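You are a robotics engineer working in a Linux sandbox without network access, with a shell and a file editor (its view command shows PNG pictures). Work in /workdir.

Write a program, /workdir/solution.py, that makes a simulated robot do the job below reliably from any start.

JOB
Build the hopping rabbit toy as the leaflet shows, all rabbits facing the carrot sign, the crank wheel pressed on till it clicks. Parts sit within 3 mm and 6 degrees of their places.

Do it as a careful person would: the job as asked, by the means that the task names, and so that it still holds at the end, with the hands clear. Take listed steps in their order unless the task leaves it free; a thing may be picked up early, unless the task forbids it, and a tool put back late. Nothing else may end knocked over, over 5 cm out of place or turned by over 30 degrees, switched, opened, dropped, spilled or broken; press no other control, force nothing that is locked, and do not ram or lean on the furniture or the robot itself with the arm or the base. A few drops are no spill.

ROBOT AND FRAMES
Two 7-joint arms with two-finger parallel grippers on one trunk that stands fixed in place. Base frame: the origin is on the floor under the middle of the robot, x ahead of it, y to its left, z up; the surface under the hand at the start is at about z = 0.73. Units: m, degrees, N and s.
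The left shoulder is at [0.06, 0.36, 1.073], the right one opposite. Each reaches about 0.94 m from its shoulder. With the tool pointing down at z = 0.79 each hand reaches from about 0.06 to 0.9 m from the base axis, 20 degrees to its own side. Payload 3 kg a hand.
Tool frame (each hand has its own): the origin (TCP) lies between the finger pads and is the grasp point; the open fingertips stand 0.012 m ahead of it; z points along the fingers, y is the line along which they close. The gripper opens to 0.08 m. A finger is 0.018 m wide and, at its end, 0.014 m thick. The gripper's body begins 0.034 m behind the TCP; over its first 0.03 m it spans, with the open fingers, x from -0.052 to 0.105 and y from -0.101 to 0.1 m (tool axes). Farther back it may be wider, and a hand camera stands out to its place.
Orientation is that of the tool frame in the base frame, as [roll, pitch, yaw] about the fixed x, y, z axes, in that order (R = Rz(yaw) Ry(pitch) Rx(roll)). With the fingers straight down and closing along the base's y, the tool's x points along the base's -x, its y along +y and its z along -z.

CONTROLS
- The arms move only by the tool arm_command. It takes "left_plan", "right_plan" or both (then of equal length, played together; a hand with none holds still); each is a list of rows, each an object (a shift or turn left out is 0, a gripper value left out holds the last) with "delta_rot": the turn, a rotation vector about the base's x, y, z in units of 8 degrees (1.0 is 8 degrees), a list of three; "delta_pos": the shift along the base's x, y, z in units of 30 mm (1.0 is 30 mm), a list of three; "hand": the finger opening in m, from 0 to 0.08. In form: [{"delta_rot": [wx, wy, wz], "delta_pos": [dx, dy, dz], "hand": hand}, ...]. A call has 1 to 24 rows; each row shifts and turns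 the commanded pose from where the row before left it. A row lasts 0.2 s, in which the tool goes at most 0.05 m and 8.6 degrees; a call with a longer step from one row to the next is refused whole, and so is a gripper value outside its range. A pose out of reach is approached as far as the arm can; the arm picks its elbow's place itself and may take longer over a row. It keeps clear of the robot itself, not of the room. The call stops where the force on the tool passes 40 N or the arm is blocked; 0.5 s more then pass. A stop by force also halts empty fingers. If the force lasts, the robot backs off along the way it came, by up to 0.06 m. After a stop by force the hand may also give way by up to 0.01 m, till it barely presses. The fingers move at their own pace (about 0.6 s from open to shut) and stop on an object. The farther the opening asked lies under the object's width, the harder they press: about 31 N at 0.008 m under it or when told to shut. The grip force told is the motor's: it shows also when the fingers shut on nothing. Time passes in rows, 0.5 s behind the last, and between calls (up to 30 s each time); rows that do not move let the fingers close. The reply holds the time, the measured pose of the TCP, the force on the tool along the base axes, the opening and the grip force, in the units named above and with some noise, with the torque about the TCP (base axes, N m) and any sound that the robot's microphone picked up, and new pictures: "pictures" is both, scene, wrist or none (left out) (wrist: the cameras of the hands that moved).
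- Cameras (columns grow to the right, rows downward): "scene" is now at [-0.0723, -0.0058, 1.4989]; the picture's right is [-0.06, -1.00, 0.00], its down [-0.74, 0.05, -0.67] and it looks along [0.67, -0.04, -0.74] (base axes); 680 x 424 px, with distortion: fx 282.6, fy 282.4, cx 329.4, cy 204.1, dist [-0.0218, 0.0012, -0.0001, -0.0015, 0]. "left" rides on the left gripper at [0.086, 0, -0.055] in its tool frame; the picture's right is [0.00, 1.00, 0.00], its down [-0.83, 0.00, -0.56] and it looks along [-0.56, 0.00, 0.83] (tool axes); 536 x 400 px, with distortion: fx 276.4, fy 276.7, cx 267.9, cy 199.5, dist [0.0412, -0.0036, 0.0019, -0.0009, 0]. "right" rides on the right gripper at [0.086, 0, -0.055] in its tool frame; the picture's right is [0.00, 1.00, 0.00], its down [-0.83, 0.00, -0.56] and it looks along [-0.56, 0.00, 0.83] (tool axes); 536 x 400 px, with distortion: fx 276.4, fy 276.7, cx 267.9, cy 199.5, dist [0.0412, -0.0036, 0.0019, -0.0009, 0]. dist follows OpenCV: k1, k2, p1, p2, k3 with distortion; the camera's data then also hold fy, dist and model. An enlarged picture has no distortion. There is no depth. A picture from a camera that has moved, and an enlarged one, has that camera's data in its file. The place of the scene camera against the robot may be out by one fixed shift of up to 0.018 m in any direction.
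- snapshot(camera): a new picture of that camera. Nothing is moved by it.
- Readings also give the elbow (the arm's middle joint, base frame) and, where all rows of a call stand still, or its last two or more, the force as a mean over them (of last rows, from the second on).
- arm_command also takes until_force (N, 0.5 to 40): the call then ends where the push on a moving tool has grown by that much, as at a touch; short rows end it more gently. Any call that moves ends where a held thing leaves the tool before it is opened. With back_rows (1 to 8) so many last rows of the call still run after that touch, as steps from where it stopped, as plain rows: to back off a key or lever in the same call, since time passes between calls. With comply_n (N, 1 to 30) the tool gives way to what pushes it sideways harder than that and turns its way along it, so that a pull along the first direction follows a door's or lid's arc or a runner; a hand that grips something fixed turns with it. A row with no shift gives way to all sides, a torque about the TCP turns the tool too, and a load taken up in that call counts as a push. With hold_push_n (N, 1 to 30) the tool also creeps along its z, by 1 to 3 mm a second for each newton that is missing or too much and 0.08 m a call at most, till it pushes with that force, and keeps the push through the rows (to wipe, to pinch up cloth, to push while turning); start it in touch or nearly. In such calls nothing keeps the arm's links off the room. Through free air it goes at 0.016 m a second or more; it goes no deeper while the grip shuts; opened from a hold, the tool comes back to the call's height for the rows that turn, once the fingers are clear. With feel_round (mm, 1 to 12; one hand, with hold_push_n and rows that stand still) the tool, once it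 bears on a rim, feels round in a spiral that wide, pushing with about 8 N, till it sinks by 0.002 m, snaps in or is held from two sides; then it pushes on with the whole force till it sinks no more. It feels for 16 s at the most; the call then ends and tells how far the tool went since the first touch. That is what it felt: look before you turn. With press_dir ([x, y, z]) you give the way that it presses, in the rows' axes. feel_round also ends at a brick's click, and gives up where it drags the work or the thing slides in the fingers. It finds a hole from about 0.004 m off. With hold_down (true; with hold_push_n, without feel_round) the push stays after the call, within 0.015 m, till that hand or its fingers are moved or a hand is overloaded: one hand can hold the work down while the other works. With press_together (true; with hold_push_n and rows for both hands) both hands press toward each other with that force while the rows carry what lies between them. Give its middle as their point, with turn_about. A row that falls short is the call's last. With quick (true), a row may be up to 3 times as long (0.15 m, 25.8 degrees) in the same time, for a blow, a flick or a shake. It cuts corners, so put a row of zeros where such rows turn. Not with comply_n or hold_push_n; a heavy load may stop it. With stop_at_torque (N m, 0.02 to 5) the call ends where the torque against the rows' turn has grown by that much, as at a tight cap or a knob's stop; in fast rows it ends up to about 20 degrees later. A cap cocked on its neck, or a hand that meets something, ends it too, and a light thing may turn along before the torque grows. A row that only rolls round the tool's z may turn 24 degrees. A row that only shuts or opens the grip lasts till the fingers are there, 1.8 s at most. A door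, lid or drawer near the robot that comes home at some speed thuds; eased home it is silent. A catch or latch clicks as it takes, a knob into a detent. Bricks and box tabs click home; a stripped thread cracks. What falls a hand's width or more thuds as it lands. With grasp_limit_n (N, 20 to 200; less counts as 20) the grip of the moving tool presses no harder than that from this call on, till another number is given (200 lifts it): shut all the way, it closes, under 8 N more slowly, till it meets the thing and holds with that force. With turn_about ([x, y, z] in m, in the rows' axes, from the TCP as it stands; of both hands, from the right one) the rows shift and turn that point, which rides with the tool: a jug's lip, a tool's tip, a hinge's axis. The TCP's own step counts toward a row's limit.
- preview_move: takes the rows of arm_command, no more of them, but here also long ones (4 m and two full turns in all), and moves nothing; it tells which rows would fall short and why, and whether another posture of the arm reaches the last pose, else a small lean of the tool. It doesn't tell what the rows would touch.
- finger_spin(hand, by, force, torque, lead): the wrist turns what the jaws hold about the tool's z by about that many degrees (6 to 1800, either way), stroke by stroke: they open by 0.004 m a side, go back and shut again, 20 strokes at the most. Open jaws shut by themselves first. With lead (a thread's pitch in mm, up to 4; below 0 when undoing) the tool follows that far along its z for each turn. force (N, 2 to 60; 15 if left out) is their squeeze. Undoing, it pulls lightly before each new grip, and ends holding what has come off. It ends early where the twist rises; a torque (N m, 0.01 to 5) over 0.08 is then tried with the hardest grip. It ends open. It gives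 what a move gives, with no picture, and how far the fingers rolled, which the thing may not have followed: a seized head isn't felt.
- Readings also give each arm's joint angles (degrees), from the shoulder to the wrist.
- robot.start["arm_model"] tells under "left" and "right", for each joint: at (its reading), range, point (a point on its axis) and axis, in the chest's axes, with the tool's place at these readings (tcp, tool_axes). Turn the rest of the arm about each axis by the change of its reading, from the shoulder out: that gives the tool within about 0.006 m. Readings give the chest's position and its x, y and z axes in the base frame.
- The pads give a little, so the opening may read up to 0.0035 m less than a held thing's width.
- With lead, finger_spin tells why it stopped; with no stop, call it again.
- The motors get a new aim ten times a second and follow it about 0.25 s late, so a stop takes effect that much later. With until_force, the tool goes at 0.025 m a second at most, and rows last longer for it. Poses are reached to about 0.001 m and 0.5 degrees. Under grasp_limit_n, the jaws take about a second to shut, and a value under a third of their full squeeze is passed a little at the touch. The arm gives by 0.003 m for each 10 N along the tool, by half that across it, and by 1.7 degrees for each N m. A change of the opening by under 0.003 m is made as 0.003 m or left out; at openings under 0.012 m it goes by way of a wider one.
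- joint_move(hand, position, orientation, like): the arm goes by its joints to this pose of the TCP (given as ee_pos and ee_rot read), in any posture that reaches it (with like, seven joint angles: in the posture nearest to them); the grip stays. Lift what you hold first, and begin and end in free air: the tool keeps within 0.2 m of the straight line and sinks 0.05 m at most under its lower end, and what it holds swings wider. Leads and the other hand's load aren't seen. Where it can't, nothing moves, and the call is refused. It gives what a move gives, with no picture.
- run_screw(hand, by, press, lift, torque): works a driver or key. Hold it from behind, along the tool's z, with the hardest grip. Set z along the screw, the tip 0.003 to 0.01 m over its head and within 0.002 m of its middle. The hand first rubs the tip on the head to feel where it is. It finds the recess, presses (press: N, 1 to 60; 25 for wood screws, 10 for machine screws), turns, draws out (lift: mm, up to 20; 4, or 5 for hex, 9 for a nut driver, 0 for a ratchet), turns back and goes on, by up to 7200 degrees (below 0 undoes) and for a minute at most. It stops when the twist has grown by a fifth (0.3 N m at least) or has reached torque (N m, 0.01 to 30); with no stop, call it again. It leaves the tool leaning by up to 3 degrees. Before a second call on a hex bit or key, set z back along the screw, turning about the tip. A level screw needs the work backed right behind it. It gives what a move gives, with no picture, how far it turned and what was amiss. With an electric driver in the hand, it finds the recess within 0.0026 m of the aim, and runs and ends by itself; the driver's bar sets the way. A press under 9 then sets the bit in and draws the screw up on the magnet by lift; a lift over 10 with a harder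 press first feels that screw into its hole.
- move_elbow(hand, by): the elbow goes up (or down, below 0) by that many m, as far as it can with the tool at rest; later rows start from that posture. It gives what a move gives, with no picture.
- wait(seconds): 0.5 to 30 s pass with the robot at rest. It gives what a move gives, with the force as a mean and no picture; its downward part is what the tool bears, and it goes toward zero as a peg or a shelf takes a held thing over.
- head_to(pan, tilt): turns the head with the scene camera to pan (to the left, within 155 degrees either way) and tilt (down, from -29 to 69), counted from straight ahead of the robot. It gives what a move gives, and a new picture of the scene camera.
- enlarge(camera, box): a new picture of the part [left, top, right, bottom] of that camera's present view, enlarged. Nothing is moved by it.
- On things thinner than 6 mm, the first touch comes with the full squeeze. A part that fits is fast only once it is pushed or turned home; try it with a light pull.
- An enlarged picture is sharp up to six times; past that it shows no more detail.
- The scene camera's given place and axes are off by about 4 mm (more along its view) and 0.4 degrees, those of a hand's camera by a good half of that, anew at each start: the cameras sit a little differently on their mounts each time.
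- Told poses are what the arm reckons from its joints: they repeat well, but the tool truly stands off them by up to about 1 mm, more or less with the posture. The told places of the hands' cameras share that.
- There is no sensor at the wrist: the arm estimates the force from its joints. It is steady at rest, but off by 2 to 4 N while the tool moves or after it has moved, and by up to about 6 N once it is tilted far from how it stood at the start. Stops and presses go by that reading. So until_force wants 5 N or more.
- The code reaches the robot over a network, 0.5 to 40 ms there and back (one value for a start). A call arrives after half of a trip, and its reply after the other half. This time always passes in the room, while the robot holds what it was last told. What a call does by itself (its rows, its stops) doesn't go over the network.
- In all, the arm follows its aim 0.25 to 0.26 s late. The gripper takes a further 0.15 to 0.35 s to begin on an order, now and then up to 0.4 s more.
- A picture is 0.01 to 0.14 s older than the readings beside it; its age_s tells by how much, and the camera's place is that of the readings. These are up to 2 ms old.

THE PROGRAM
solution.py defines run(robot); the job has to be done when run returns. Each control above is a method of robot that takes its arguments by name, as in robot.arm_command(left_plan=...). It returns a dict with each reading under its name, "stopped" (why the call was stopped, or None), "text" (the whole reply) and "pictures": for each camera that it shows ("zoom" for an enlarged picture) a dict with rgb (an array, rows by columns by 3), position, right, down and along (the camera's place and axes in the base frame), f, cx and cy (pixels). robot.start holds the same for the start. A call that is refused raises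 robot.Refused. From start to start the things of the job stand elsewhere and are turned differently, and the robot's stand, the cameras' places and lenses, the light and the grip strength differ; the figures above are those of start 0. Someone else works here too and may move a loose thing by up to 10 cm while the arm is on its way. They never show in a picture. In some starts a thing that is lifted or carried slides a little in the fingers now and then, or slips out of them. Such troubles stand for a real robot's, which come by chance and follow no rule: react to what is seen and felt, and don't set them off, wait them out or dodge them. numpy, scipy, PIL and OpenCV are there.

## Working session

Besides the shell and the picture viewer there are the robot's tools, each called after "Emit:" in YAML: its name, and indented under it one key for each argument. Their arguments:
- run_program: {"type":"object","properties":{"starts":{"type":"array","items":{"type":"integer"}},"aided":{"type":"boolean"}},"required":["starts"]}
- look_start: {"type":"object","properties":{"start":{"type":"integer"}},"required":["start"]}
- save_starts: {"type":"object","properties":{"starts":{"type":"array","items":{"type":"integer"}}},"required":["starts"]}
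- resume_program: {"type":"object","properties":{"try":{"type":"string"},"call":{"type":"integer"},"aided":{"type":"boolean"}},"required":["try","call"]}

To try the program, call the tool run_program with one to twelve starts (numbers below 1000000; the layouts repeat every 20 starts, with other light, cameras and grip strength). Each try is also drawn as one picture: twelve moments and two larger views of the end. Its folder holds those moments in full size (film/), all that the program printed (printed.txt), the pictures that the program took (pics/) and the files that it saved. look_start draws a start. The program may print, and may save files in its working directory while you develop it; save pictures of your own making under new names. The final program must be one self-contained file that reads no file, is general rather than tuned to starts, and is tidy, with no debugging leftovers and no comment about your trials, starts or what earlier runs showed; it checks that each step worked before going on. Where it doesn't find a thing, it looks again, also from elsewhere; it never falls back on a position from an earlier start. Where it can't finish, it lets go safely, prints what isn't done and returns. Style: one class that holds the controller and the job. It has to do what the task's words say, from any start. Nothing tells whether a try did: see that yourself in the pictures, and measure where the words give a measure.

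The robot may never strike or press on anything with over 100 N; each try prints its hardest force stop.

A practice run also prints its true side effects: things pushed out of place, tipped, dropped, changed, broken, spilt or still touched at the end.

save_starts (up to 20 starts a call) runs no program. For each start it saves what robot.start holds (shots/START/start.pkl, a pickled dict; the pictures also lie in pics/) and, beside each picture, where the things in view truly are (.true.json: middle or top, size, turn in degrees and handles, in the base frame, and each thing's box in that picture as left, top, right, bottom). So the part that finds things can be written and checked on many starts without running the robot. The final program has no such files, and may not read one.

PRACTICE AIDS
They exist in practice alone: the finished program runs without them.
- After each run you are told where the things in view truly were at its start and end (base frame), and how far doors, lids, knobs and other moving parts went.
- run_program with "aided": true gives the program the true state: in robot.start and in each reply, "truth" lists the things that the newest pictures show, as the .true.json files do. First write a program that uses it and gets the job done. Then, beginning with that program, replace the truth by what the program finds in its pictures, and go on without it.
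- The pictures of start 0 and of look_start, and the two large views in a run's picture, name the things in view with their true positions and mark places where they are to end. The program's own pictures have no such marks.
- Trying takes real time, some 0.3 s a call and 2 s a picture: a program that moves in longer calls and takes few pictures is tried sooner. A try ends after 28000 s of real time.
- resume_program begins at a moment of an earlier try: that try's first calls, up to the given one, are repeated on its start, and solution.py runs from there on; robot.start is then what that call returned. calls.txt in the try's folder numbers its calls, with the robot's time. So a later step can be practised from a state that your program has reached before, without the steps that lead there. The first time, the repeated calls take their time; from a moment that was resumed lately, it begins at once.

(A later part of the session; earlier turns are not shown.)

```bash
cd /workdir && ls -la . src dev old && cat mk.sh && wc -l src/*.py && cat src/00*.py src/10_geom.py
```

```text
.:
total 108
drwxr-xr-x  9 agent agent  4096 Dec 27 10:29 .
drwxr-xr-x 22 root  root   4096 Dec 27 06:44 ..
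drwxr-xr-x  2 agent agent  4096 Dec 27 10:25 dev
-rwxr-xr-x  1 agent agent   269 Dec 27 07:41 mk.sh
drwxr-xr-x  3 agent agent  4096 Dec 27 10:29 old
drwxr-xr-x  2 agent agent  4096 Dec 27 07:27 pics
drwxr-xr-x 66 agent agent  4096 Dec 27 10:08 runs
drwxr-xr-x 22 agent agent  4096 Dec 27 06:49 shots
-rw-r--r--  1 agent agent 53759 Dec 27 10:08 solution.py
drwxr-xr-x  2 agent agent  4096 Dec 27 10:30 src
drwxr-xr-x  3 agent agent  4096 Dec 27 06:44 start0
-rw-r--r--  1 agent agent   725 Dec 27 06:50 tab.py

dev:
total 212
drwxr-xr-x 2 agent agent 4096 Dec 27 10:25 .
drwxr-xr-x 9 agent agent 4096 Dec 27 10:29 ..
-rw-r--r-- 1 agent agent  522 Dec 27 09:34 anom.py
-rw-r--r-- 1 agent agent 2613 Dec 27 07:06 base.py
-rw-r--r-- 1 agent agent  919 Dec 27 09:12 bob.py
-rw-r--r-- 1 agent agent 3455 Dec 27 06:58 calgrid.py
-rw-r--r-- 1 agent agent  602 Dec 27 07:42 cat.py
-rw-r--r-- 1 agent agent  699 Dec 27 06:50 e1.py
-rw-r--r-- 1 agent agent  367 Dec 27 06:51 e2.py
-rw-r--r-- 1 agent agent 2288 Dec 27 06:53 e3.py
-rw-r--r-- 1 agent agent  624 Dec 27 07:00 e4.py
-rw-r--r-- 1 agent agent 1578 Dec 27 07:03 e5.py
-rw-r--r-- 1 agent agent 2563 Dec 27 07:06 e6.py
-rw-r--r-- 1 agent agent 1204 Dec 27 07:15 e7.py
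-rw-r--r-- 1 agent agent 1242 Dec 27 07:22 e8.py
-rw-r--r-- 1 agent agent 5750 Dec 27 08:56 hook.py
-rwxr-xr-x 1 agent agent  134 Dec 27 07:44 lg
-rw-r--r-- 1 agent agent 1768 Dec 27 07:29 m1.py
-rw-r--r-- 1 agent agent 2754 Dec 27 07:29 m2.py
-rw-r--r-- 1 agent agent 2181 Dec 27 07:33 m3.py
-rw-r--r-- 1 agent agent 2361 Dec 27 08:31 m4.py
-rw-r--r-- 1 agent agent 2314 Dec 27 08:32 m5.py
-rw-r--r-- 1 agent agent 1133 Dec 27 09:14 m6.py
-rw-r--r-- 1 agent agent 1231 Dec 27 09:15 m7.py
-rw-r--r-- 1 agent agent 1880 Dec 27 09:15 m8.py
-rw-r--r-- 1 agent agent 1978 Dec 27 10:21 m9.py
-rw-r--r-- 1 agent agent 2834 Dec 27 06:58 meas1.py
-rw-r--r-- 1 agent agent 1822 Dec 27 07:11 meas2.py
-rw-r--r-- 1 agent agent  670 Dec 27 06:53 mont.py
-rw-r--r-- 1 agent agent 3503 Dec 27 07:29 pfit.py
-rw-r--r-- 1 agent agent  792 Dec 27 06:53 rect.py
-rw-r--r-- 1 agent agent 2033 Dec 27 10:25 sc.py
-rw-r--r-- 1 agent agent 2434 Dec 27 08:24 smoke.py
-rw-r--r-- 1 agent agent 1066 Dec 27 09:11 stats.py
-rw-r--r-- 1 agent agent  659 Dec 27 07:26 t1.py
-rw-r--r-- 1 agent agent 1170 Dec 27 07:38 t2.py
-rw-r--r-- 1 agent agent 1250 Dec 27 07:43 t3.py
-rw-r--r-- 1 agent agent  488 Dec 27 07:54 t4.py
-rw-r--r-- 1 agent agent 1019 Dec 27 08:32 t5.py
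-rw-r--r-- 1 agent agent 1036 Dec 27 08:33 t6.py
-rw-r--r-- 1 agent agent  793 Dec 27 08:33 t7.py
-rw-r--r-- 1 agent agent 1349 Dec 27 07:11 util.py
-rw-r--r-- 1 agent agent 1619 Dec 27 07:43 vis.py
-rw-r--r-- 1 agent agent  596 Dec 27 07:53 vv.py
-rw-r--r-- 1 agent agent 2564 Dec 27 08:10 x1.py
-rw-r--r-- 1 agent agent 1244 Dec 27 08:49 x30.py
-rw-r--r-- 1 agent agent  515 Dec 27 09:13 x31.py
-rw-r--r-- 1 agent agent  751 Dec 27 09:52 x40.py
-rw-r--r-- 1 agent agent  856 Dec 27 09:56 x41.py
-rw-r--r-- 1 agent agent 1263 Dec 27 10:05 x42.py
-rw-r--r-- 1 agent agent  509 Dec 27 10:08 x43.py
-rw-r--r-- 1 agent agent 1275 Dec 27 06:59 zoomchk.py

old:
total 20
drwxr-xr-x 3 agent agent 4096 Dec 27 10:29 .
drwxr-xr-x 9 agent agent 4096 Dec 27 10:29 ..
-rw-r--r-- 1 agent agent 5750 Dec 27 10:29 hook_028.py
drwxr-xr-x 2 agent agent 4096 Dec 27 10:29 src_028

src:
total 68
drwxr-xr-x 2 agent agent  4096 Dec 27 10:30 .
drwxr-xr-x 9 agent agent  4096 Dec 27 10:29 ..
-rw-r--r-- 1 agent agent  8629 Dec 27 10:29 10_geom.py
-rw-r--r-- 1 agent agent  8346 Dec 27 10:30 20_kit.py
-rw-r--r-- 1 agent agent 11861 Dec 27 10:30 30_vision.py
-rw-r--r-- 1 agent agent 22386 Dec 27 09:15 40_job.py
#!/bin/bash
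# mk.sh final | mk.sh 'python settings' [extra file]
cd /workdir
if [ "$1" = final ]; then cat src/*.py > solution.py; else cat src/*.py dev/hook.py $2 > solution.py; echo "$1" >> solution.py; fi
python -c "import ast;ast.parse(open('solution.py').read())"
  226 src/10_geom.py
  135 src/20_kit.py
  231 src/30_vision.py
  423 src/40_job.py
 1015 total
"""Builds the hopping rabbit toy.

Every part is known by its shape. Its pose is found by fitting the shape's edges to
the cameras' pictures, in its holder, in the fingers and on the toy.

Lengths are in mm and angles in degrees. A pose is a 4 x 4 matrix. The axes of the mat,
the toy and each upright part are: x away from the reader, y to the left, z up.
"""
from collections import namedtuple
from itertools import product

import cv2
import numpy as np
from scipy.ndimage import gaussian_filter1d
from scipy.spatial.transform import Rotation


# ---------------------------------------------------------------- poses

def shift(x=0.0, y=0.0, z=0.0):
    pose = np.eye(4)
    pose[:3, 3] = x, y, z
    return pose


def turn(x=0.0, y=0.0, z=0.0):
    """The turn by this rotation vector."""
    pose = np.eye(4)
    pose[:3, :3] = Rotation.from_rotvec([x, y, z], degrees=True).as_matrix()
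    return pose


def step(six):
    return shift(*six[:3]) @ turn(*six[3:])


def inverse(pose):
    back = np.eye(4)
    back[:3, :3] = pose[:3, :3].T
    back[:3, 3] = -pose[:3, :3].T @ pose[:3, 3]
    return back


def rotation_vector(matrix):
    return Rotation.from_matrix(matrix[:3, :3]).as_rotvec(degrees=True)


def offset(pose, origin):
    """Shift and turn of a pose in the axes of another, as six numbers."""
    relative = inverse(origin) @ pose
    return np.r_[relative[:3, 3], rotation_vector(relative)]


def carry(pose, points):
    return points @ pose[:3, :3].T + pose[:3, 3]


def unit(vectors):
    return vectors / np.maximum(np.linalg.norm(vectors, axis=-1, keepdims=True), 1e-9)


def heading(pose):
    return np.degrees(np.arctan2(pose[1, 0] - pose[0, 1], pose[0, 0] + pose[1, 1]))


def tilt(pose):
    return np.degrees(np.arccos(np.clip(pose[2, 2], -1, 1)))


def levelled(pose):
    return shift(*pose[:3, 3]) @ turn(z=heading(pose))


def squared(pose):
    """The pose, made exactly upright if it nearly is."""
    return levelled(pose) if tilt(pose) < 4 else pose


def raised(pose, height):
    return shift(z=height) @ pose


def aimed(yaw, lean=0.0):
    """A tool that points down, leaning away from its camera, which at yaw 0 is on the robot's side."""
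    return turn(z=yaw) @ turn(y=-lean) @ np.diag([-1.0, 1.0, -1.0, 1.0])


def backed(tool, way):
    """The tool moved up in the plane of its pads."""
    return shift(*way * unit([0, 0, 1] - tool[2, 1] * tool[:3, 1])) @ tool


# ---------------------------------------------------------------- shapes

Prism = namedtuple("Prism", "rings low high frame taper centre radius")
Shape = namedtuple("Shape", "prisms ends normals sharp corners")

ALONG_Z = np.eye(4)
ALONG_Y = np.array([[-1.0, 0, 0, 0], [0, 0, 1, 0], [0, 1, 0, 0], [0, 0, 0, 1]])
ALONG_X = np.array([[0.0, 0, 1, 0], [1, 0, 0, 0], [0, 1, 0, 0], [0, 0, 0, 1]])


def rectangle(width, height, u=0.0, v=0.0):
    return np.array([[-1, -1], [1, -1], [1, 1], [-1, 1]]) * [width / 2, height / 2] + [u, v]


def circle(radius, u=0.0, v=0.0, sides=32):
    angles = np.arange(sides) * 2 * np.pi / sides
    return radius * np.c_[np.cos(angles), np.sin(angles)] + [u, v]


def rounded(width, height, radius):
    arcs = np.radians(np.arange(4)[:, None] * 90 + 180 + np.linspace(0, 90, 5))
    middles = rectangle(width - 2 * radius, height - 2 * radius)[:, None]
    return (middles + radius * np.stack([np.cos(arcs), np.sin(arcs)], -1)).reshape(-1, 2)


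def mirrored(right_half):
    half = np.array(right_half, float)
    return np.vstack([half, half[half[:, 0] > 0][::-1] * [-1, 1]])


def prism(outline, low, high, frame=ALONG_Z, holes=(), taper=(1.0, 1.0)):
    """An anticlockwise outline drawn out from low to high along the frame's z."""
    outline = np.array(outline, float)
    middle = (outline.min(0) + outline.max(0)) / 2
    radius = np.hypot(np.linalg.norm(outline - middle, axis=1).max(), (high - low) / 2)
    centre = carry(frame, np.r_[middle, (low + high) / 2])
    return Prism([outline] + [hole[::-1] for hole in holes], low, high, frame, taper, centre, radius)


def block(x, y, z):
    return prism(rectangle(x[1] - x[0], y[1] - y[0], np.mean(x), np.mean(y)), *z)


def prism_edges(body):
    """Each edge as its ends, the normals of its two faces, and whether it is a crease."""
    edges = []
    up = np.array([0.0, 0.0, 1.0])
    for index, ring in enumerate(body.rings):
        middle = ring.mean(0)
        low, high = (np.c_[middle + (ring - middle) * (1 if index else scale), np.full(len(ring), z)]
                     for scale, z in zip(body.taper, (body.low, body.high)))
        sides = unit(np.cross(np.roll(low, -1, 0) - low, high - low))
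        for i, side in enumerate(sides):
            j = (i + 1) % len(ring)
            edges.append((low[i], low[j], -up, -up if index else side, True))
            edges.append((high[i], high[j], up, up if index else side, True))
            if index == 0:
                edges.append((low[i], high[i], sides[i - 1], side, sides[i - 1] @ side < 0.87))
    spin = body.frame[:3, :3]
    return [(carry(body.frame, np.array([a, b])), np.array([spin @ m, spin @ n]), crease)
            for a, b, m, n, crease in edges]


def shape(*prisms, lines=None):
    """Prisms as one rigid thing; with lines, these stand for its edges."""
    if lines is None:
        edges = [edge for body in prisms for edge in prism_edges(body)]
    else:
        edges = [(np.array(line, float), np.zeros((2, 3)), True) for line in lines]
    ends, normals, sharp = (np.array(column) for column in zip(*edges))
    return Shape(prisms, ends, normals, sharp, np.unique(ends.reshape(-1, 3).round(2), axis=0))


def joined(*placed):
    """The (shape, pose) pairs as one shape."""
    prisms = [body._replace(frame=pose @ body.frame, centre=carry(pose, body.centre))
              for thing, pose in placed for body in thing.prisms]
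    return Shape(prisms, np.vstack([carry(pose, thing.ends) for thing, pose in placed]),
                 np.vstack([thing.normals @ pose[:3, :3].T for thing, pose in placed]),
                 np.concatenate([thing.sharp for thing, _ in placed]),
                 np.vstack([carry(pose, thing.corners) for thing, pose in placed]))


def hidden_by(body, points, eye):
    """Which of the points the prism hides from the eye (all in the prism's frame)."""
    ray = eye - points
    rise = np.where(np.abs(ray[:, 2]) < 1e-9, 1e-9, ray[:, 2])
    caps = np.sort((np.array([[body.low], [body.high]]) - points[:, 2]) / rise, axis=0)
    enter, leave = np.maximum(caps[0], 0.3 / np.linalg.norm(ray, axis=1)), np.minimum(caps[1], 1.0)
    start = (points + ray * enter[:, None])[:, None, :2]
    run = (ray * (leave - enter)[:, None])[:, None, :2]
    middle = body.rings[0].mean(0)
    rings = [middle + (body.rings[0] - middle) * min(body.taper)] + body.rings[1:]
    corner = np.vstack(rings)
    side = np.vstack([np.roll(ring, -1, 0) for ring in rings]) - corner
    gap = corner - start
    cross = run[..., 0] * side[:, 1] - run[..., 1] * side[:, 0]
    cross = np.where(np.abs(cross) < 1e-12, 1e-12, cross)
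    on_ray = (gap[..., 0] * side[:, 1] - gap[..., 1] * side[:, 0]) / cross
    on_side = (gap[..., 0] * run[..., 1] - gap[..., 1] * run[..., 0]) / cross
    crossing = (on_ray > 0) & (on_side >= 0) & (on_side < 1)
    return (leave > enter) & ((crossing & (on_ray < 1)).any(1) | (crossing.sum(1) % 2 == 1))


def in_sight(points, eye, scene):
    """Which points the eye, or each its own eye, sees past the scene's (shape, pose) pairs."""
    seen = np.ones(len(points), bool)
    eye = np.broadcast_to(eye, points.shape)
    ray, reach = unit(points - eye), np.linalg.norm(points - eye, axis=1)
    for thing, pose in scene:
        for body in thing.prisms:
            centre = carry(pose, body.centre) - eye
            aside = centre - ray * np.clip((ray * centre).sum(1), 0, reach)[:, None]
            near = seen & ((aside * aside).sum(1) < body.radius ** 2)
            if near.any():
                back = inverse(pose @ body.frame)
                seen[near] = ~hidden_by(body, carry(back, points[near]), carry(back, eye[near]))
    return seen


def collide(one, other):
    """Whether an edge of either scene runs into a solid of the other."""
    for edges, solids in ((one, other), (other, one)):
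        ends = np.vstack([carry(pose, thing.ends) for thing, pose in edges])
        if not in_sight(ends[:, 0], ends[:, 1], solids).all():
            return True
    return False


def resting(thing, pose, height):
    """The pose, moved up or down till the thing's lowest corner is at this height."""
    return raised(pose, height - carry(pose, thing.corners)[:, 2].min())

cat: 'src/00*.py': No such file or directory
```

```bash
cd /workdir && cat src/20_kit.py
```

```text
# ---------------------------------------------------------------- the kit

WALL_Y = 100.0
CAM_Y = (66.0, 12.0, -42.0)
CARROT_Y = -82.0
CAM_RADIUS = 20.0
CAM_CENTRES = ((0.0, -7.0), (6.06, 3.5), (-6.06, 3.5))

PLINTH = shape(prism(rounded(100, 250, 6), 0, 18, holes=[rectangle(44.5, 5.5, 0, y) for y in (WALL_Y, -WALL_Y)]))
WALL = shape(prism(mirrored([
    (19.5, 0), (22, 3.5), (22, 11), (40, 11), (40, 51), (29, 93), (23, 93), (23, 104.5), (20.5, 108),
    (13.5, 108), (11, 104.5), (11, 93), (7.8, 93), (4.35, 89), (4.35, 45)]), -2.5, 2.5, ALONG_Y))
SHAFT = shape(
    prism(circle(4), -126.4, -124, ALONG_Y, taper=(0.62, 1)),
    prism(circle(4), -124, 111, ALONG_Y),
    prism(circle(4), 111, 112, ALONG_Y, taper=(1, 0.74)),
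    prism(circle(8), 88, 94.1, ALONG_Y),
    prism(circle(8), 94.1, 96.4, ALONG_Y, taper=(1, 0.74)),
    prism(circle(8), -94.1, -88, ALONG_Y),
    prism(circle(8), -96.4, -94.1, ALONG_Y, taper=(0.74, 1)),
    *[prism(circle(CAM_RADIUS, -x, z), y - 7.2, y + 7.2, ALONG_Y) for y, (x, z) in zip(CAM_Y, CAM_CENTRES)])
CRANK = shape(
    prism(circle(22, sides=48), -0.8, 0, ALONG_Y, holes=[circle(4.8)], taper=(1, 0.962)),
    prism(circle(22, sides=48), -16.3, -0.8, ALONG_Y),
    prism(circle(22, sides=48), -17.1, -16.3, ALONG_Y, taper=(0.962, 1)),
    prism(circle(5, 0, -14), -39, -17.1, ALONG_Y))
DECK = shape(prism(rounded(58, 228, 4.3), 0, 10, holes=(
    [rectangle(12.6, 5.6, x, y) for x in (17, -17) for y in (WALL_Y, -WALL_Y)]
    + [rectangle(16.4, 16.4, 0, y) for y in CAM_Y] + [rectangle(5.4, 10.4, 0, CARROT_Y)])))
GUIDE = shape(
    prism(rectangle(16, 16), 0, 2.5, taper=(13 / 16, 1)),
    prism(rectangle(16, 16), 2.5, 14),
    prism(rectangle(22, 22), 14, 26, holes=[rectangle(11.4, 11.4)]))
RABBIT = shape(
    prism(rectangle(8, 8), 0, 1.6, taper=(0.63, 1)),
    prism(rectangle(8, 8), 1.6, 70),
    prism([(-15.5, 62), (9.5, 62), (12.1, 63.4), (15.6, 66.4), (19, 65.5), (22.3, 66.8), (23.8, 70.1),
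           (22.6, 73.6), (19, 74.9), (18.2, 80.5), (13.8, 85.7), (8.1, 88.8), (-1.6, 89.2), (-2.5, 94.3),
           (0.8, 100.6), (2.9, 107.6), (2.8, 112.1), (0.1, 113.7), (-3.2, 110.5), (-6.3, 105.1), (-8, 111.4),
           (-10.4, 114.3), (-13.1, 111.3), (-13.8, 104.6), (-12.9, 96.2), (-17.7, 94.6), (-21.5, 90.9),
           (-22.7, 86.9), (-21, 82.7), (-16.9, 80.2), (-12.4, 79.8), (-13.1, 74.1), (-11.4, 68.4),
           (-15.6, 67.8), (-17.9, 66.5), (-18, 63.6)], -2.5, 2.5, ALONG_X))
CARROT = shape(prism(mirrored([
    (3.5, 0), (4.8, 2.5), (4.8, 13), (6.5, 13), (10.5, 43), (8, 51), (4, 51), (11, 69), (4, 64), (0, 74)]), -2.5, 2.5, ALONG_X))
MAT = shape(block((-160, 160), (-350, 350), (-20, 0)))
HOLDERS = shape(
    *[block((48, 92), (y + side - 3, y + side + 3), (0, 14)) for y in (190, 245) for side in (5.9, -5.9)],
    *[prism(rectangle(22.8, 22.8, -70, y), 0, 26, holes=[rectangle(8.8, 8.8, -70, y)]) for y in (170, 242, 314)],
    *[prism(rectangle(31, 31, -70, y), 0, 8, holes=[rectangle(17, 17, -70, y)]) for y in (-185, -240, -295)],
    *[block((-56, -34), (y - 4, y + 4), (0, 26)) for y in (104, -104)],
    *[block((x - 3.1, x + 3.1), (y - 4, y + 4), (26, 34)) for x in (-52.8, -37.2) for y in (104, -104)],
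    *[block((x - 3, x + 3), (-302, -278), (0, 14)) for x in (64.1, 75.9)],
    *[block((-151, -93), (y - 5, y + 5), (0, 10)) for y in (62, -62)],
    *[block((x - 3, x + 3), (-207.5, -189.5), (0, 6)) for x in (51, 89)])

BOARD = joined((MAT, np.eye(4)), (HOLDERS, np.eye(4)))
TABLE_Z = -20.0
TABLE_AND_LEAFLET = shape(block((-300, 500), (-900, 900), (-60, TABLE_Z)), block((195, 400), (-400, 400), (TABLE_Z, 260)))

# A grip is the usual way to take an upright part; a pinch is a pair of faces to take it by from any side.
Grip = namedtuple("Grip", "side point yaw leans")
Pinch = namedtuple("Pinch", "point yaw width")
# within: how well it must be lined up along x and y; sunk: how deep it stands in its holder;
# twins: turns about z that leave it the same; rests: turns after which it lies on a flat top.
Kind = namedtuple("Kind", "shape width within sunk twins rests grips pinches")
WALLS = Kind(WALL, 5, (0.6, 0.15), 14, (0, 180), [(90, 0, 0)],
             [Grip("left", (-17, 0, 79), 0, (0, 15)), Grip("right", (-17, 0, 79), 0, (0, 35))],
             [Pinch((0, 0, 100), 90, 46), Pinch((-17, 0, 79), 0, 5), Pinch((-30, 0, 45), 0, 5)])
SHAFTS = Kind(SHAFT, 8, (0.6, 0.6), 8, (0,), [(0, roll, 0) for roll in range(0, 360, 45)],
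              [Grip("left", (0, 39, 0), -90, (0, 0)), Grip("right", (0, -65, 0), 90, (0, 0))],
              [Pinch((0, y, 0), 90, 8) for y in (39, -15, -65)])
CRANKS = Kind(CRANK, 43, None, 0, (0,), [(0, 0, 0), (-90, 0, 0), (125, 0, 0)],
              [Grip("right", (0, -11, -4), -90, (-15, -15))], [Pinch((0, -8.5, 0), 90, 43)])
DECKS = Kind(DECK, 58, (0.6, 0.15), 0, (0,), [(0, 0, 0), (0, 90, 0)],
             [Grip("left", (0, 22, 5), -90, (0, 0)), Grip("right", (0, -22, 5), 90, (0, 0))],
             [Pinch((0, y, 5), 90, 58) for y in (22, -22)])
GUIDES = Kind(GUIDE, 22, (0.4, 0.4), 8, (0, 90, 180, 270), [(0, 0, 0), (90, 0, 0), (180, 0, 0)],
              [Grip(side, (0, 0, 24), 0, (0, 30)) for side in ("right", "left")], [Pinch((0, 0, 21), 0, 22)])
RABBITS = Kind(RABBIT, 5, (0.4, 0.4), 26, (0,), [(0, 90, 0), (0, -90, 0)], [Grip("left", (0, -2, 83), -90, (15, 45))],
               [Pinch((0, -5.4, 106), 0, 16.7), Pinch((0, -2, 83), 90, 5), Pinch((0, 0, 45), 0, 8)])
CARROTS = Kind(CARROT, 5, (0.15, 0.6), 14, (0, 180), [(0, 90, 0)], [Grip("right", (0, 0, 44), 90, (30, 40))],
               [Pinch((0, 0, 43), 0, 21), Pinch((0, 0, 44), 90, 5)])
FLAT = (WALLS, RABBITS, CARROTS)

# home: on the mat; seat: on the plinth; depth: how far it goes into its parent.
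Part = namedtuple("Part", "kind home seat parent depth")
PARTS = {
    "right wall": Part(WALLS, (70, 190, 0), (0, -WALL_Y, 7), "plinth", 11),
    "left wall": Part(WALLS, (70, 245, 0), (0, WALL_Y, 7), "plinth", 11),
    "cam shaft": Part(SHAFTS, (-45, 0, 30), (0, 0, 56), "plinth", 52),
    "crank wheel": Part(CRANKS, (70, -189.5, 22), (0, -112, 56), "cam shaft", 14),
    "deck": Part(DECKS, (-122, 0, 10), (0, 0, 100), "plinth", 15),
    "left guide": Part(GUIDES, (-70, -185, 0), (0, CAM_Y[0], 96), "deck", 14),
    "middle guide": Part(GUIDES, (-70, -240, 0), (0, CAM_Y[1], 96), "deck", 14),
    "right guide": Part(GUIDES, (-70, -295, 0), (0, CAM_Y[2], 96), "deck", 14),
    "yellow rabbit": Part(RABBITS, (-70, 314, 0), (0, CAM_Y[2], 69), "right guide", 53),
    "pink rabbit": Part(RABBITS, (-70, 242, 0), (0, CAM_Y[1], 69), "middle guide", 53),
    "white rabbit": Part(RABBITS, (-70, 170, 0), (0, CAM_Y[0], 69), "left guide", 53),
    "carrot sign": Part(CARROTS, (70, -290, 0), (0, CARROT_Y, 97), "deck", 13),
}
SHAPES = {"mat": BOARD, "plinth": PLINTH, **{name: part.kind.shape for name, part in PARTS.items()}}
HOMES = {"mat": (0, 0, 0), "plinth": (60, 0, 0), **{name: part.home for name, part in PARTS.items()}}
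KIT = joined((MAT, np.eye(4)), *[(SHAPES[name], shift(*HOMES[name])) for name in ("plinth", *PARTS)])


# ---------------------------------------------------------------- the hand

GROOVE = 3.7
HAND = shape(block((-24, 24), (-102, 102), (-100, -33)), block((-53, -24), (-19, 19), (-80, -37)),
             block((24, 92), (-19, 19), (-88, -63)),
             prism([(-73, -64), (-92, -51), (-112, -75), (-92, -89)], -19, 19, ALONG_Y),
             prism(circle(50, sides=8), -280, -100))
WRIST = shape(block((-55, 55), (-55, 55), (-55, 55)))
HAND_UNDERSIDE = np.array(
    [(x, y, -34) for x in (-22, 22) for y in range(-100, 101, 25)]
    + [(x, y, z) for x, z in ((-52, -38), (74, -64), (92, -52), (111, -75)) for y in (-18, 18)], float)


def fingers(gap):
    side_view = np.array([(0, 10.7), (0, -5.8), (7.5, -5.8), (8, -36), (36, -36), (16, -5), (15.5, 10.7)])
    finger = shape(prism(side_view + [gap / 2, 0], -10, 10, ALONG_X))
    return joined((finger, np.eye(4)), (finger, turn(z=180)))


def pad_edges(gap):
    """The edges of the black pads that the hand's camera sees best."""
    one = np.array([[(9, 9.75, -5.24), (9, 9.75, 9.96)], [(9, 1, 9.96), (9, 9.5, 9.96)],
                    [(-8.8, 1, -5.24), (-8.8, 6, -5.24)]]) + [0, gap / 2, 0]
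    return shape(lines=np.vstack([one, one * [1, -1, 1]]))


def cube(centre, half):
    return centre + half * (np.indices((2, 2, 2)).reshape(3, -1).T * 2 - 1)
```

```bash
cd /workdir && cat src/30_vision.py
```

```text
# ---------------------------------------------------------------- pictures

View = namedtuple("View", "image camera focal centre dist scene")
Fit = namedtuple("Fit", "pose match")


def told_camera(picture):
    camera = shift(*np.multiply(picture["position"], 1000))
    axes = np.stack([picture["right"], picture["down"], picture["along"]], 1)
    camera[:3, :3] = Rotation.from_matrix(axes).as_matrix()
    return camera


def as_view(picture, camera, scene=()):
    focal = np.array([picture["f"], picture.get("fy", picture["f"])])
    centre = np.array([picture["cx"], picture["cy"]]) - 0.5
    return View(picture["rgb"].astype(np.float32), camera, focal, centre, picture.get("dist", np.zeros(5)), scene)


def project(view, points):
    """Pixel coordinates and depths of points given in the base frame."""
    local = (points - view.camera[:3, 3]) @ view.camera[:3, :3]
    depth = np.maximum(local[..., 2], 1e-3)
    x, y = np.clip(local[..., 0] / depth, -2, 2), np.clip(local[..., 1] / depth, -2, 2)
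    k1, k2, p1, p2, k3 = view.dist
    r = x * x + y * y
    bulge = 1 + r * (k1 + r * (k2 + r * k3))
    bent = np.stack([x * bulge + 2 * p1 * x * y + p2 * (r + 2 * x * x),
                     y * bulge + p1 * (r + 2 * y * y) + 2 * p2 * x * y], -1)
    return bent * view.focal + view.centre, local[..., 2]


def in_frame(view, pixels, margin):
    height, width = view.image.shape[:2]
    return ((pixels > margin) & (pixels < np.array([width, height]) - 1 - margin)).all(-1)


def box_around(view, points, margin=16, least=0.2):
    """The part of the picture to enlarge for these points, or None if that gains nothing."""
    size = np.array(view.image.shape[1::-1])
    pixels = project(view, points)[0]
    low, high = np.maximum(pixels.min(0) - margin, 0), np.minimum(pixels.max(0) + margin, size)
    share = max(((high - low) / size).max(), least)
    if share > 0.85 or (high <= low).any():
        return None
    corner = np.clip((low + high - share * size) / 2, 0, size - share * size)
    return [int(value) for value in np.r_[corner, corner + share * size]]


def sample(image, pixels):
    flat = pixels.reshape(len(pixels), -1, 2).astype(np.float32)
    values = cv2.remap(image, flat, None, cv2.INTER_LINEAR, borderMode=cv2.BORDER_REPLICATE)
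    return values.reshape(*pixels.shape[:-1], -1)


def colour_at(view, points):
    return sample(view.image, project(view, points)[0])


def edge_points(thing, pose, view, others=(), spacing=7.0):
    """Points on the thing's visible edges (in its frame), and the edges' normals in the picture."""
    eye = view.camera[:3, 3]
    sight = unit(carry(inverse(pose), eye) - thing.ends.mean(1))
    facing = np.einsum("efk,ek->ef", thing.normals, sight)
    front = facing >= 0
    drawn = (front[:, 0] != front[:, 1]) | (thing.sharp & (facing.min(1) >= 0))
    ends = thing.ends[drawn]
    pixels, depth = project(view, carry(pose, ends))
    length = np.linalg.norm(pixels[:, 1] - pixels[:, 0], axis=1) * (depth.max(1) > 10)
    total = np.r_[0, np.cumsum(np.minimum(length, 4000))]
    marks = np.arange(spacing / 2, total[-1], spacing)
    edge = np.searchsorted(total, marks) - 1
    part = (marks - total[edge]) / np.diff(total)[edge]
    run = ends[edge, 1] - ends[edge, 0]
    points = ends[edge, 0] + run * part[:, None]
    pixels, depth = project(view, carry(pose, points))
    keep = in_frame(view, pixels, 4) & (depth > 20)
    keep[keep] = in_sight(carry(pose, points[keep]), eye, [(thing, pose), *others, *view.scene])
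    tangent = unit(project(view, carry(pose, points[keep] + 0.05 * unit(run[keep])))[0] - pixels[keep])
    return points[keep], tangent[:, ::-1] * [1, -1]


def edges_near(view, pixels, normals, span):
    """Along each normal the four best steps in colour: their distances and strengths."""
    across = np.arange(-span - 3, span + 3.1, 0.5)
    along = np.linspace(-3, 3, 5)
    tangents = normals[:, ::-1] * [-1, 1]
    grid = (pixels[:, None, None] + across[:, None, None] * normals[:, None, None]
            + along[:, None] * tangents[:, None, None])
    slope = gaussian_filter1d(sample(view.image, grid).mean(2), 1.6, axis=1, order=1)
    strength = 2 * np.linalg.norm(slope, axis=2)
    before, here, after = strength[:, :-2], strength[:, 1:-1], strength[:, 2:]
    peaks = np.where((here > before) & (here >= after) & (here > 2.5), here, 0)
    place = across[1:-1] + 0.25 * (before - after) / np.minimum(before - 2 * here + after, -1e-6)
    best = np.argsort(-peaks / (1 + (across[1:-1] / span) ** 2), axis=1)[:, :4]
    return np.take_along_axis(place, best, 1), np.take_along_axis(peaks, best, 1)


def pixel_slopes(view, pose, points, normals):
    """How far the points move along their normals for a small shift and turn of the pose."""
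    to_camera = inverse(view.camera) @ pose
    local = carry(to_camera, points)
    flat = normals * view.focal / local[:, 2:]
    push = np.c_[flat, -(flat * local[:, :2]).sum(1) / local[:, 2]] @ to_camera[:3, :3]
    return np.c_[push, np.radians(np.cross(points, push))]


def best_change(slopes, place, trust, reach, stiffness, away):
    """The small change of pose that puts most points on an edge, out of many starting guesses."""
    likely = np.linalg.inv((slopes.T / reach ** 2) @ slopes * 12 / len(reach) + stiffness)
    changes = np.random.default_rng(0).standard_normal((32, 6)) @ np.linalg.cholesky(likely).T
    changes[0] = 0
    products = (slopes[:, :, None] * slopes[:, None]).reshape(-1, 36)
    for share in np.geomspace(0.3, 0.08, 8):
        scale = np.maximum(reach * share, 0.7)
        closeness = 1 / (1 + ((place - (changes @ slopes.T)[..., None]) / scale[:, None]) ** 2)
        pull = trust * closeness ** 2
        weight = pull.max(2) / (4 * scale ** 2)
        target = place[np.arange(len(place)), pull.argmax(2)]
        score = (trust * closeness).max(2).sum(1) / 4 - ((changes + away) @ stiffness * (changes + away)).sum(1)
        changes = np.linalg.solve((weight @ products).reshape(-1, 6, 6) + stiffness,
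                                  ((weight * target) @ slopes - stiffness @ away)[..., None])[..., 0]
    return changes[score.argmax()]


def fit(thing, guess, views, spread, others=(), spans=(2.5, 0.8), prior=None):
    """Draws the thing's edges onto those in the views, from up to the spans away.

    The spread tells how far the pose may be from the prior, in the prior's shifts and turns.
    """
    prior = guess if prior is None else prior
    pose, match = guess, 0.0
    stiffness = np.diag(np.asarray(spread, float) ** -2.0)
    for span in spans:
        rows = []
        for view in views:
            points, normals = edge_points(thing, pose, view, others)
            if len(points):
                pixels, depth = project(view, carry(pose, points))
                reach = float(np.clip(span * view.focal[0] / np.median(depth), 2, 30))
                place, strength = edges_near(view, pixels, normals, reach)
                rows.append((pixel_slopes(view, pose, points, normals), place, strength, np.full(len(points), reach)))
        if not rows:
            return Fit(guess, 0.0)
        slopes, place, strength, reach = (np.concatenate(column) for column in zip(*rows))
        change = best_change(slopes, place, strength / (strength + 6), reach, stiffness, offset(pose, prior))
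        pose = pose @ step(change)
        miss = np.abs(place - (slopes @ change)[:, None])
        match = ((miss < 1.2) & (strength > 0)).any(1).sum() / (len(miss) + 5)
    return Fit(pose, match)


def edge_field(image):
    """Per pixel, the edge's normal as a doubled angle, of length 1 where the edge is plain."""
    light = cv2.GaussianBlur(np.sqrt(image + 10), (0, 0), 0.8)
    across, down = (cv2.Sobel(light, cv2.CV_32F, *order, scale=1 / 8) for order in ((1, 0), (0, 1)))
    parts = np.dstack([(across ** 2 - down ** 2).sum(2), (2 * across * down).sum(2), (across ** 2 + down ** 2).sum(2)])
    parts = cv2.GaussianBlur(parts, (0, 0), 0.8)
    return cv2.GaussianBlur(parts[..., :2] / (parts[..., 2:] + 0.15), (0, 0), 0.8)


def coarse(view, focal):
    """The view scaled down to about this focal length."""
    size = np.array(view.image.shape[1::-1])
    small = (size * min(focal / view.focal[0], 1)).round().astype(int)
    return view._replace(image=cv2.resize(view.image, tuple(small), interpolation=cv2.INTER_AREA),
                         focal=view.focal * small / size, centre=(view.centre + 0.5) * small / size - 0.5)


def search(thing, guesses, view, reach, others=(), count=3, grain=1.0, plane=np.eye(4)):
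    """The poses whose edges best meet the picture's, from the guesses shifted along the plane's x and y.

    The grain is the size of the smallest detail to go by.
    """
    distance = np.linalg.norm(carry(guesses[0], thing.corners.mean(0)) - view.camera[:3, 3])
    view = coarse(view, distance / grain)
    field = cv2.copyMakeBorder(edge_field(view.image), 1, 1, 1, 1, cv2.BORDER_CONSTANT, value=0)
    pitch = 2.0 * distance / view.focal[0]
    line = np.arange(-(reach // pitch), reach // pitch + 1) * pitch
    shifts = np.stack(np.meshgrid(line, line), -1).reshape(-1, 2) @ plane[:3, :2].T
    found = []
    for guess in guesses:
        points, normals = edge_points(thing, guess, view, others, spacing=2.0)
        if len(points) < 12:
            continue
        some = np.unique(np.linspace(0, len(points) - 1, 100).astype(int))
        points, (across, down) = carry(guess, points[some]), normals[some].T
        seen = sample(field, project(view, points + shifts[:, None])[0] + 1)
        score = (seen[..., 0] @ (across ** 2 - down ** 2) + seen[..., 1] @ (2 * across * down)) / (len(points) + 10)
        grid = score.reshape(len(line), -1).astype(np.float32)
        peaks = np.flatnonzero(grid == cv2.dilate(grid, np.ones((5, 5))))
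        found += [(score[i], shift(*shifts[i]) @ guess) for i in peaks[np.argsort(-score[peaks])[:count]]]
    best = []
    for _, pose in sorted(found, key=lambda entry: -entry[0]):
        if len(best) < count and all(apart(thing, pose, other) > 2 * pitch for other in best):
            best.append(pose)
    return best


def apart(thing, one, other):
    """How far the thing's corners are at most between two poses."""
    return np.linalg.norm(carry(one - other, thing.corners), axis=1).max()


def best_fit(thing, guesses, views, spread, others, spans):
    fits = [fit(thing, guess, views, spread, others, spans) for guess in guesses]
    return max(fits, key=lambda found: found.match, default=Fit(None, 0.0))


def find_mat(view, height):
    """The rough pose of the green mat, with the brown plinth on its far half, and how well it agrees."""
    cell, origin = 10.0, np.array([-100.0, -1000.0])
    rows, columns = np.mgrid[:160, :200]
    pixels = project(view, np.dstack([origin[0] + rows * cell, origin[1] + columns * cell, 0 * rows + height]))[0]
    red, green, _ = np.moveaxis(sample(view.image, pixels), 2, 0)
    tint = np.where(in_frame(view, pixels, 0), (green - red) / (green + red + 10), np.nan)
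    tint = np.nan_to_num(np.clip((tint - np.nanmedian(tint)) / 0.08 - 1, -1, 1), nan=-0.5).astype(np.float32)
    best = -np.inf, None
    ahead, aside = np.mgrid[-45:46, -45:46] * cell
    for yaw in range(-180, 180, 3):
        x, y = np.moveaxis(np.dstack([ahead, aside]) @ turn(z=yaw)[:2, :2], 2, 0)
        mat, rim = (abs(x) < 160) & (abs(y) < 350), (abs(x) < 200) & (abs(y) < 390)
        plinth = (abs(x - 70) < 50) & (abs(y) < 125)
        pattern = (2.0 * mat - rim - 2.0 * plinth).astype(np.float32)
        agreement = cv2.matchTemplate(tint, pattern, cv2.TM_CCORR) / rim.sum()
        place = np.unravel_index(agreement.argmax(), agreement.shape)
        if agreement[place] > best[0]:
            best = agreement[place], shift(*(origin + (np.array(place) + 45) * cell), height) @ turn(z=yaw)
    return best[::-1]
```

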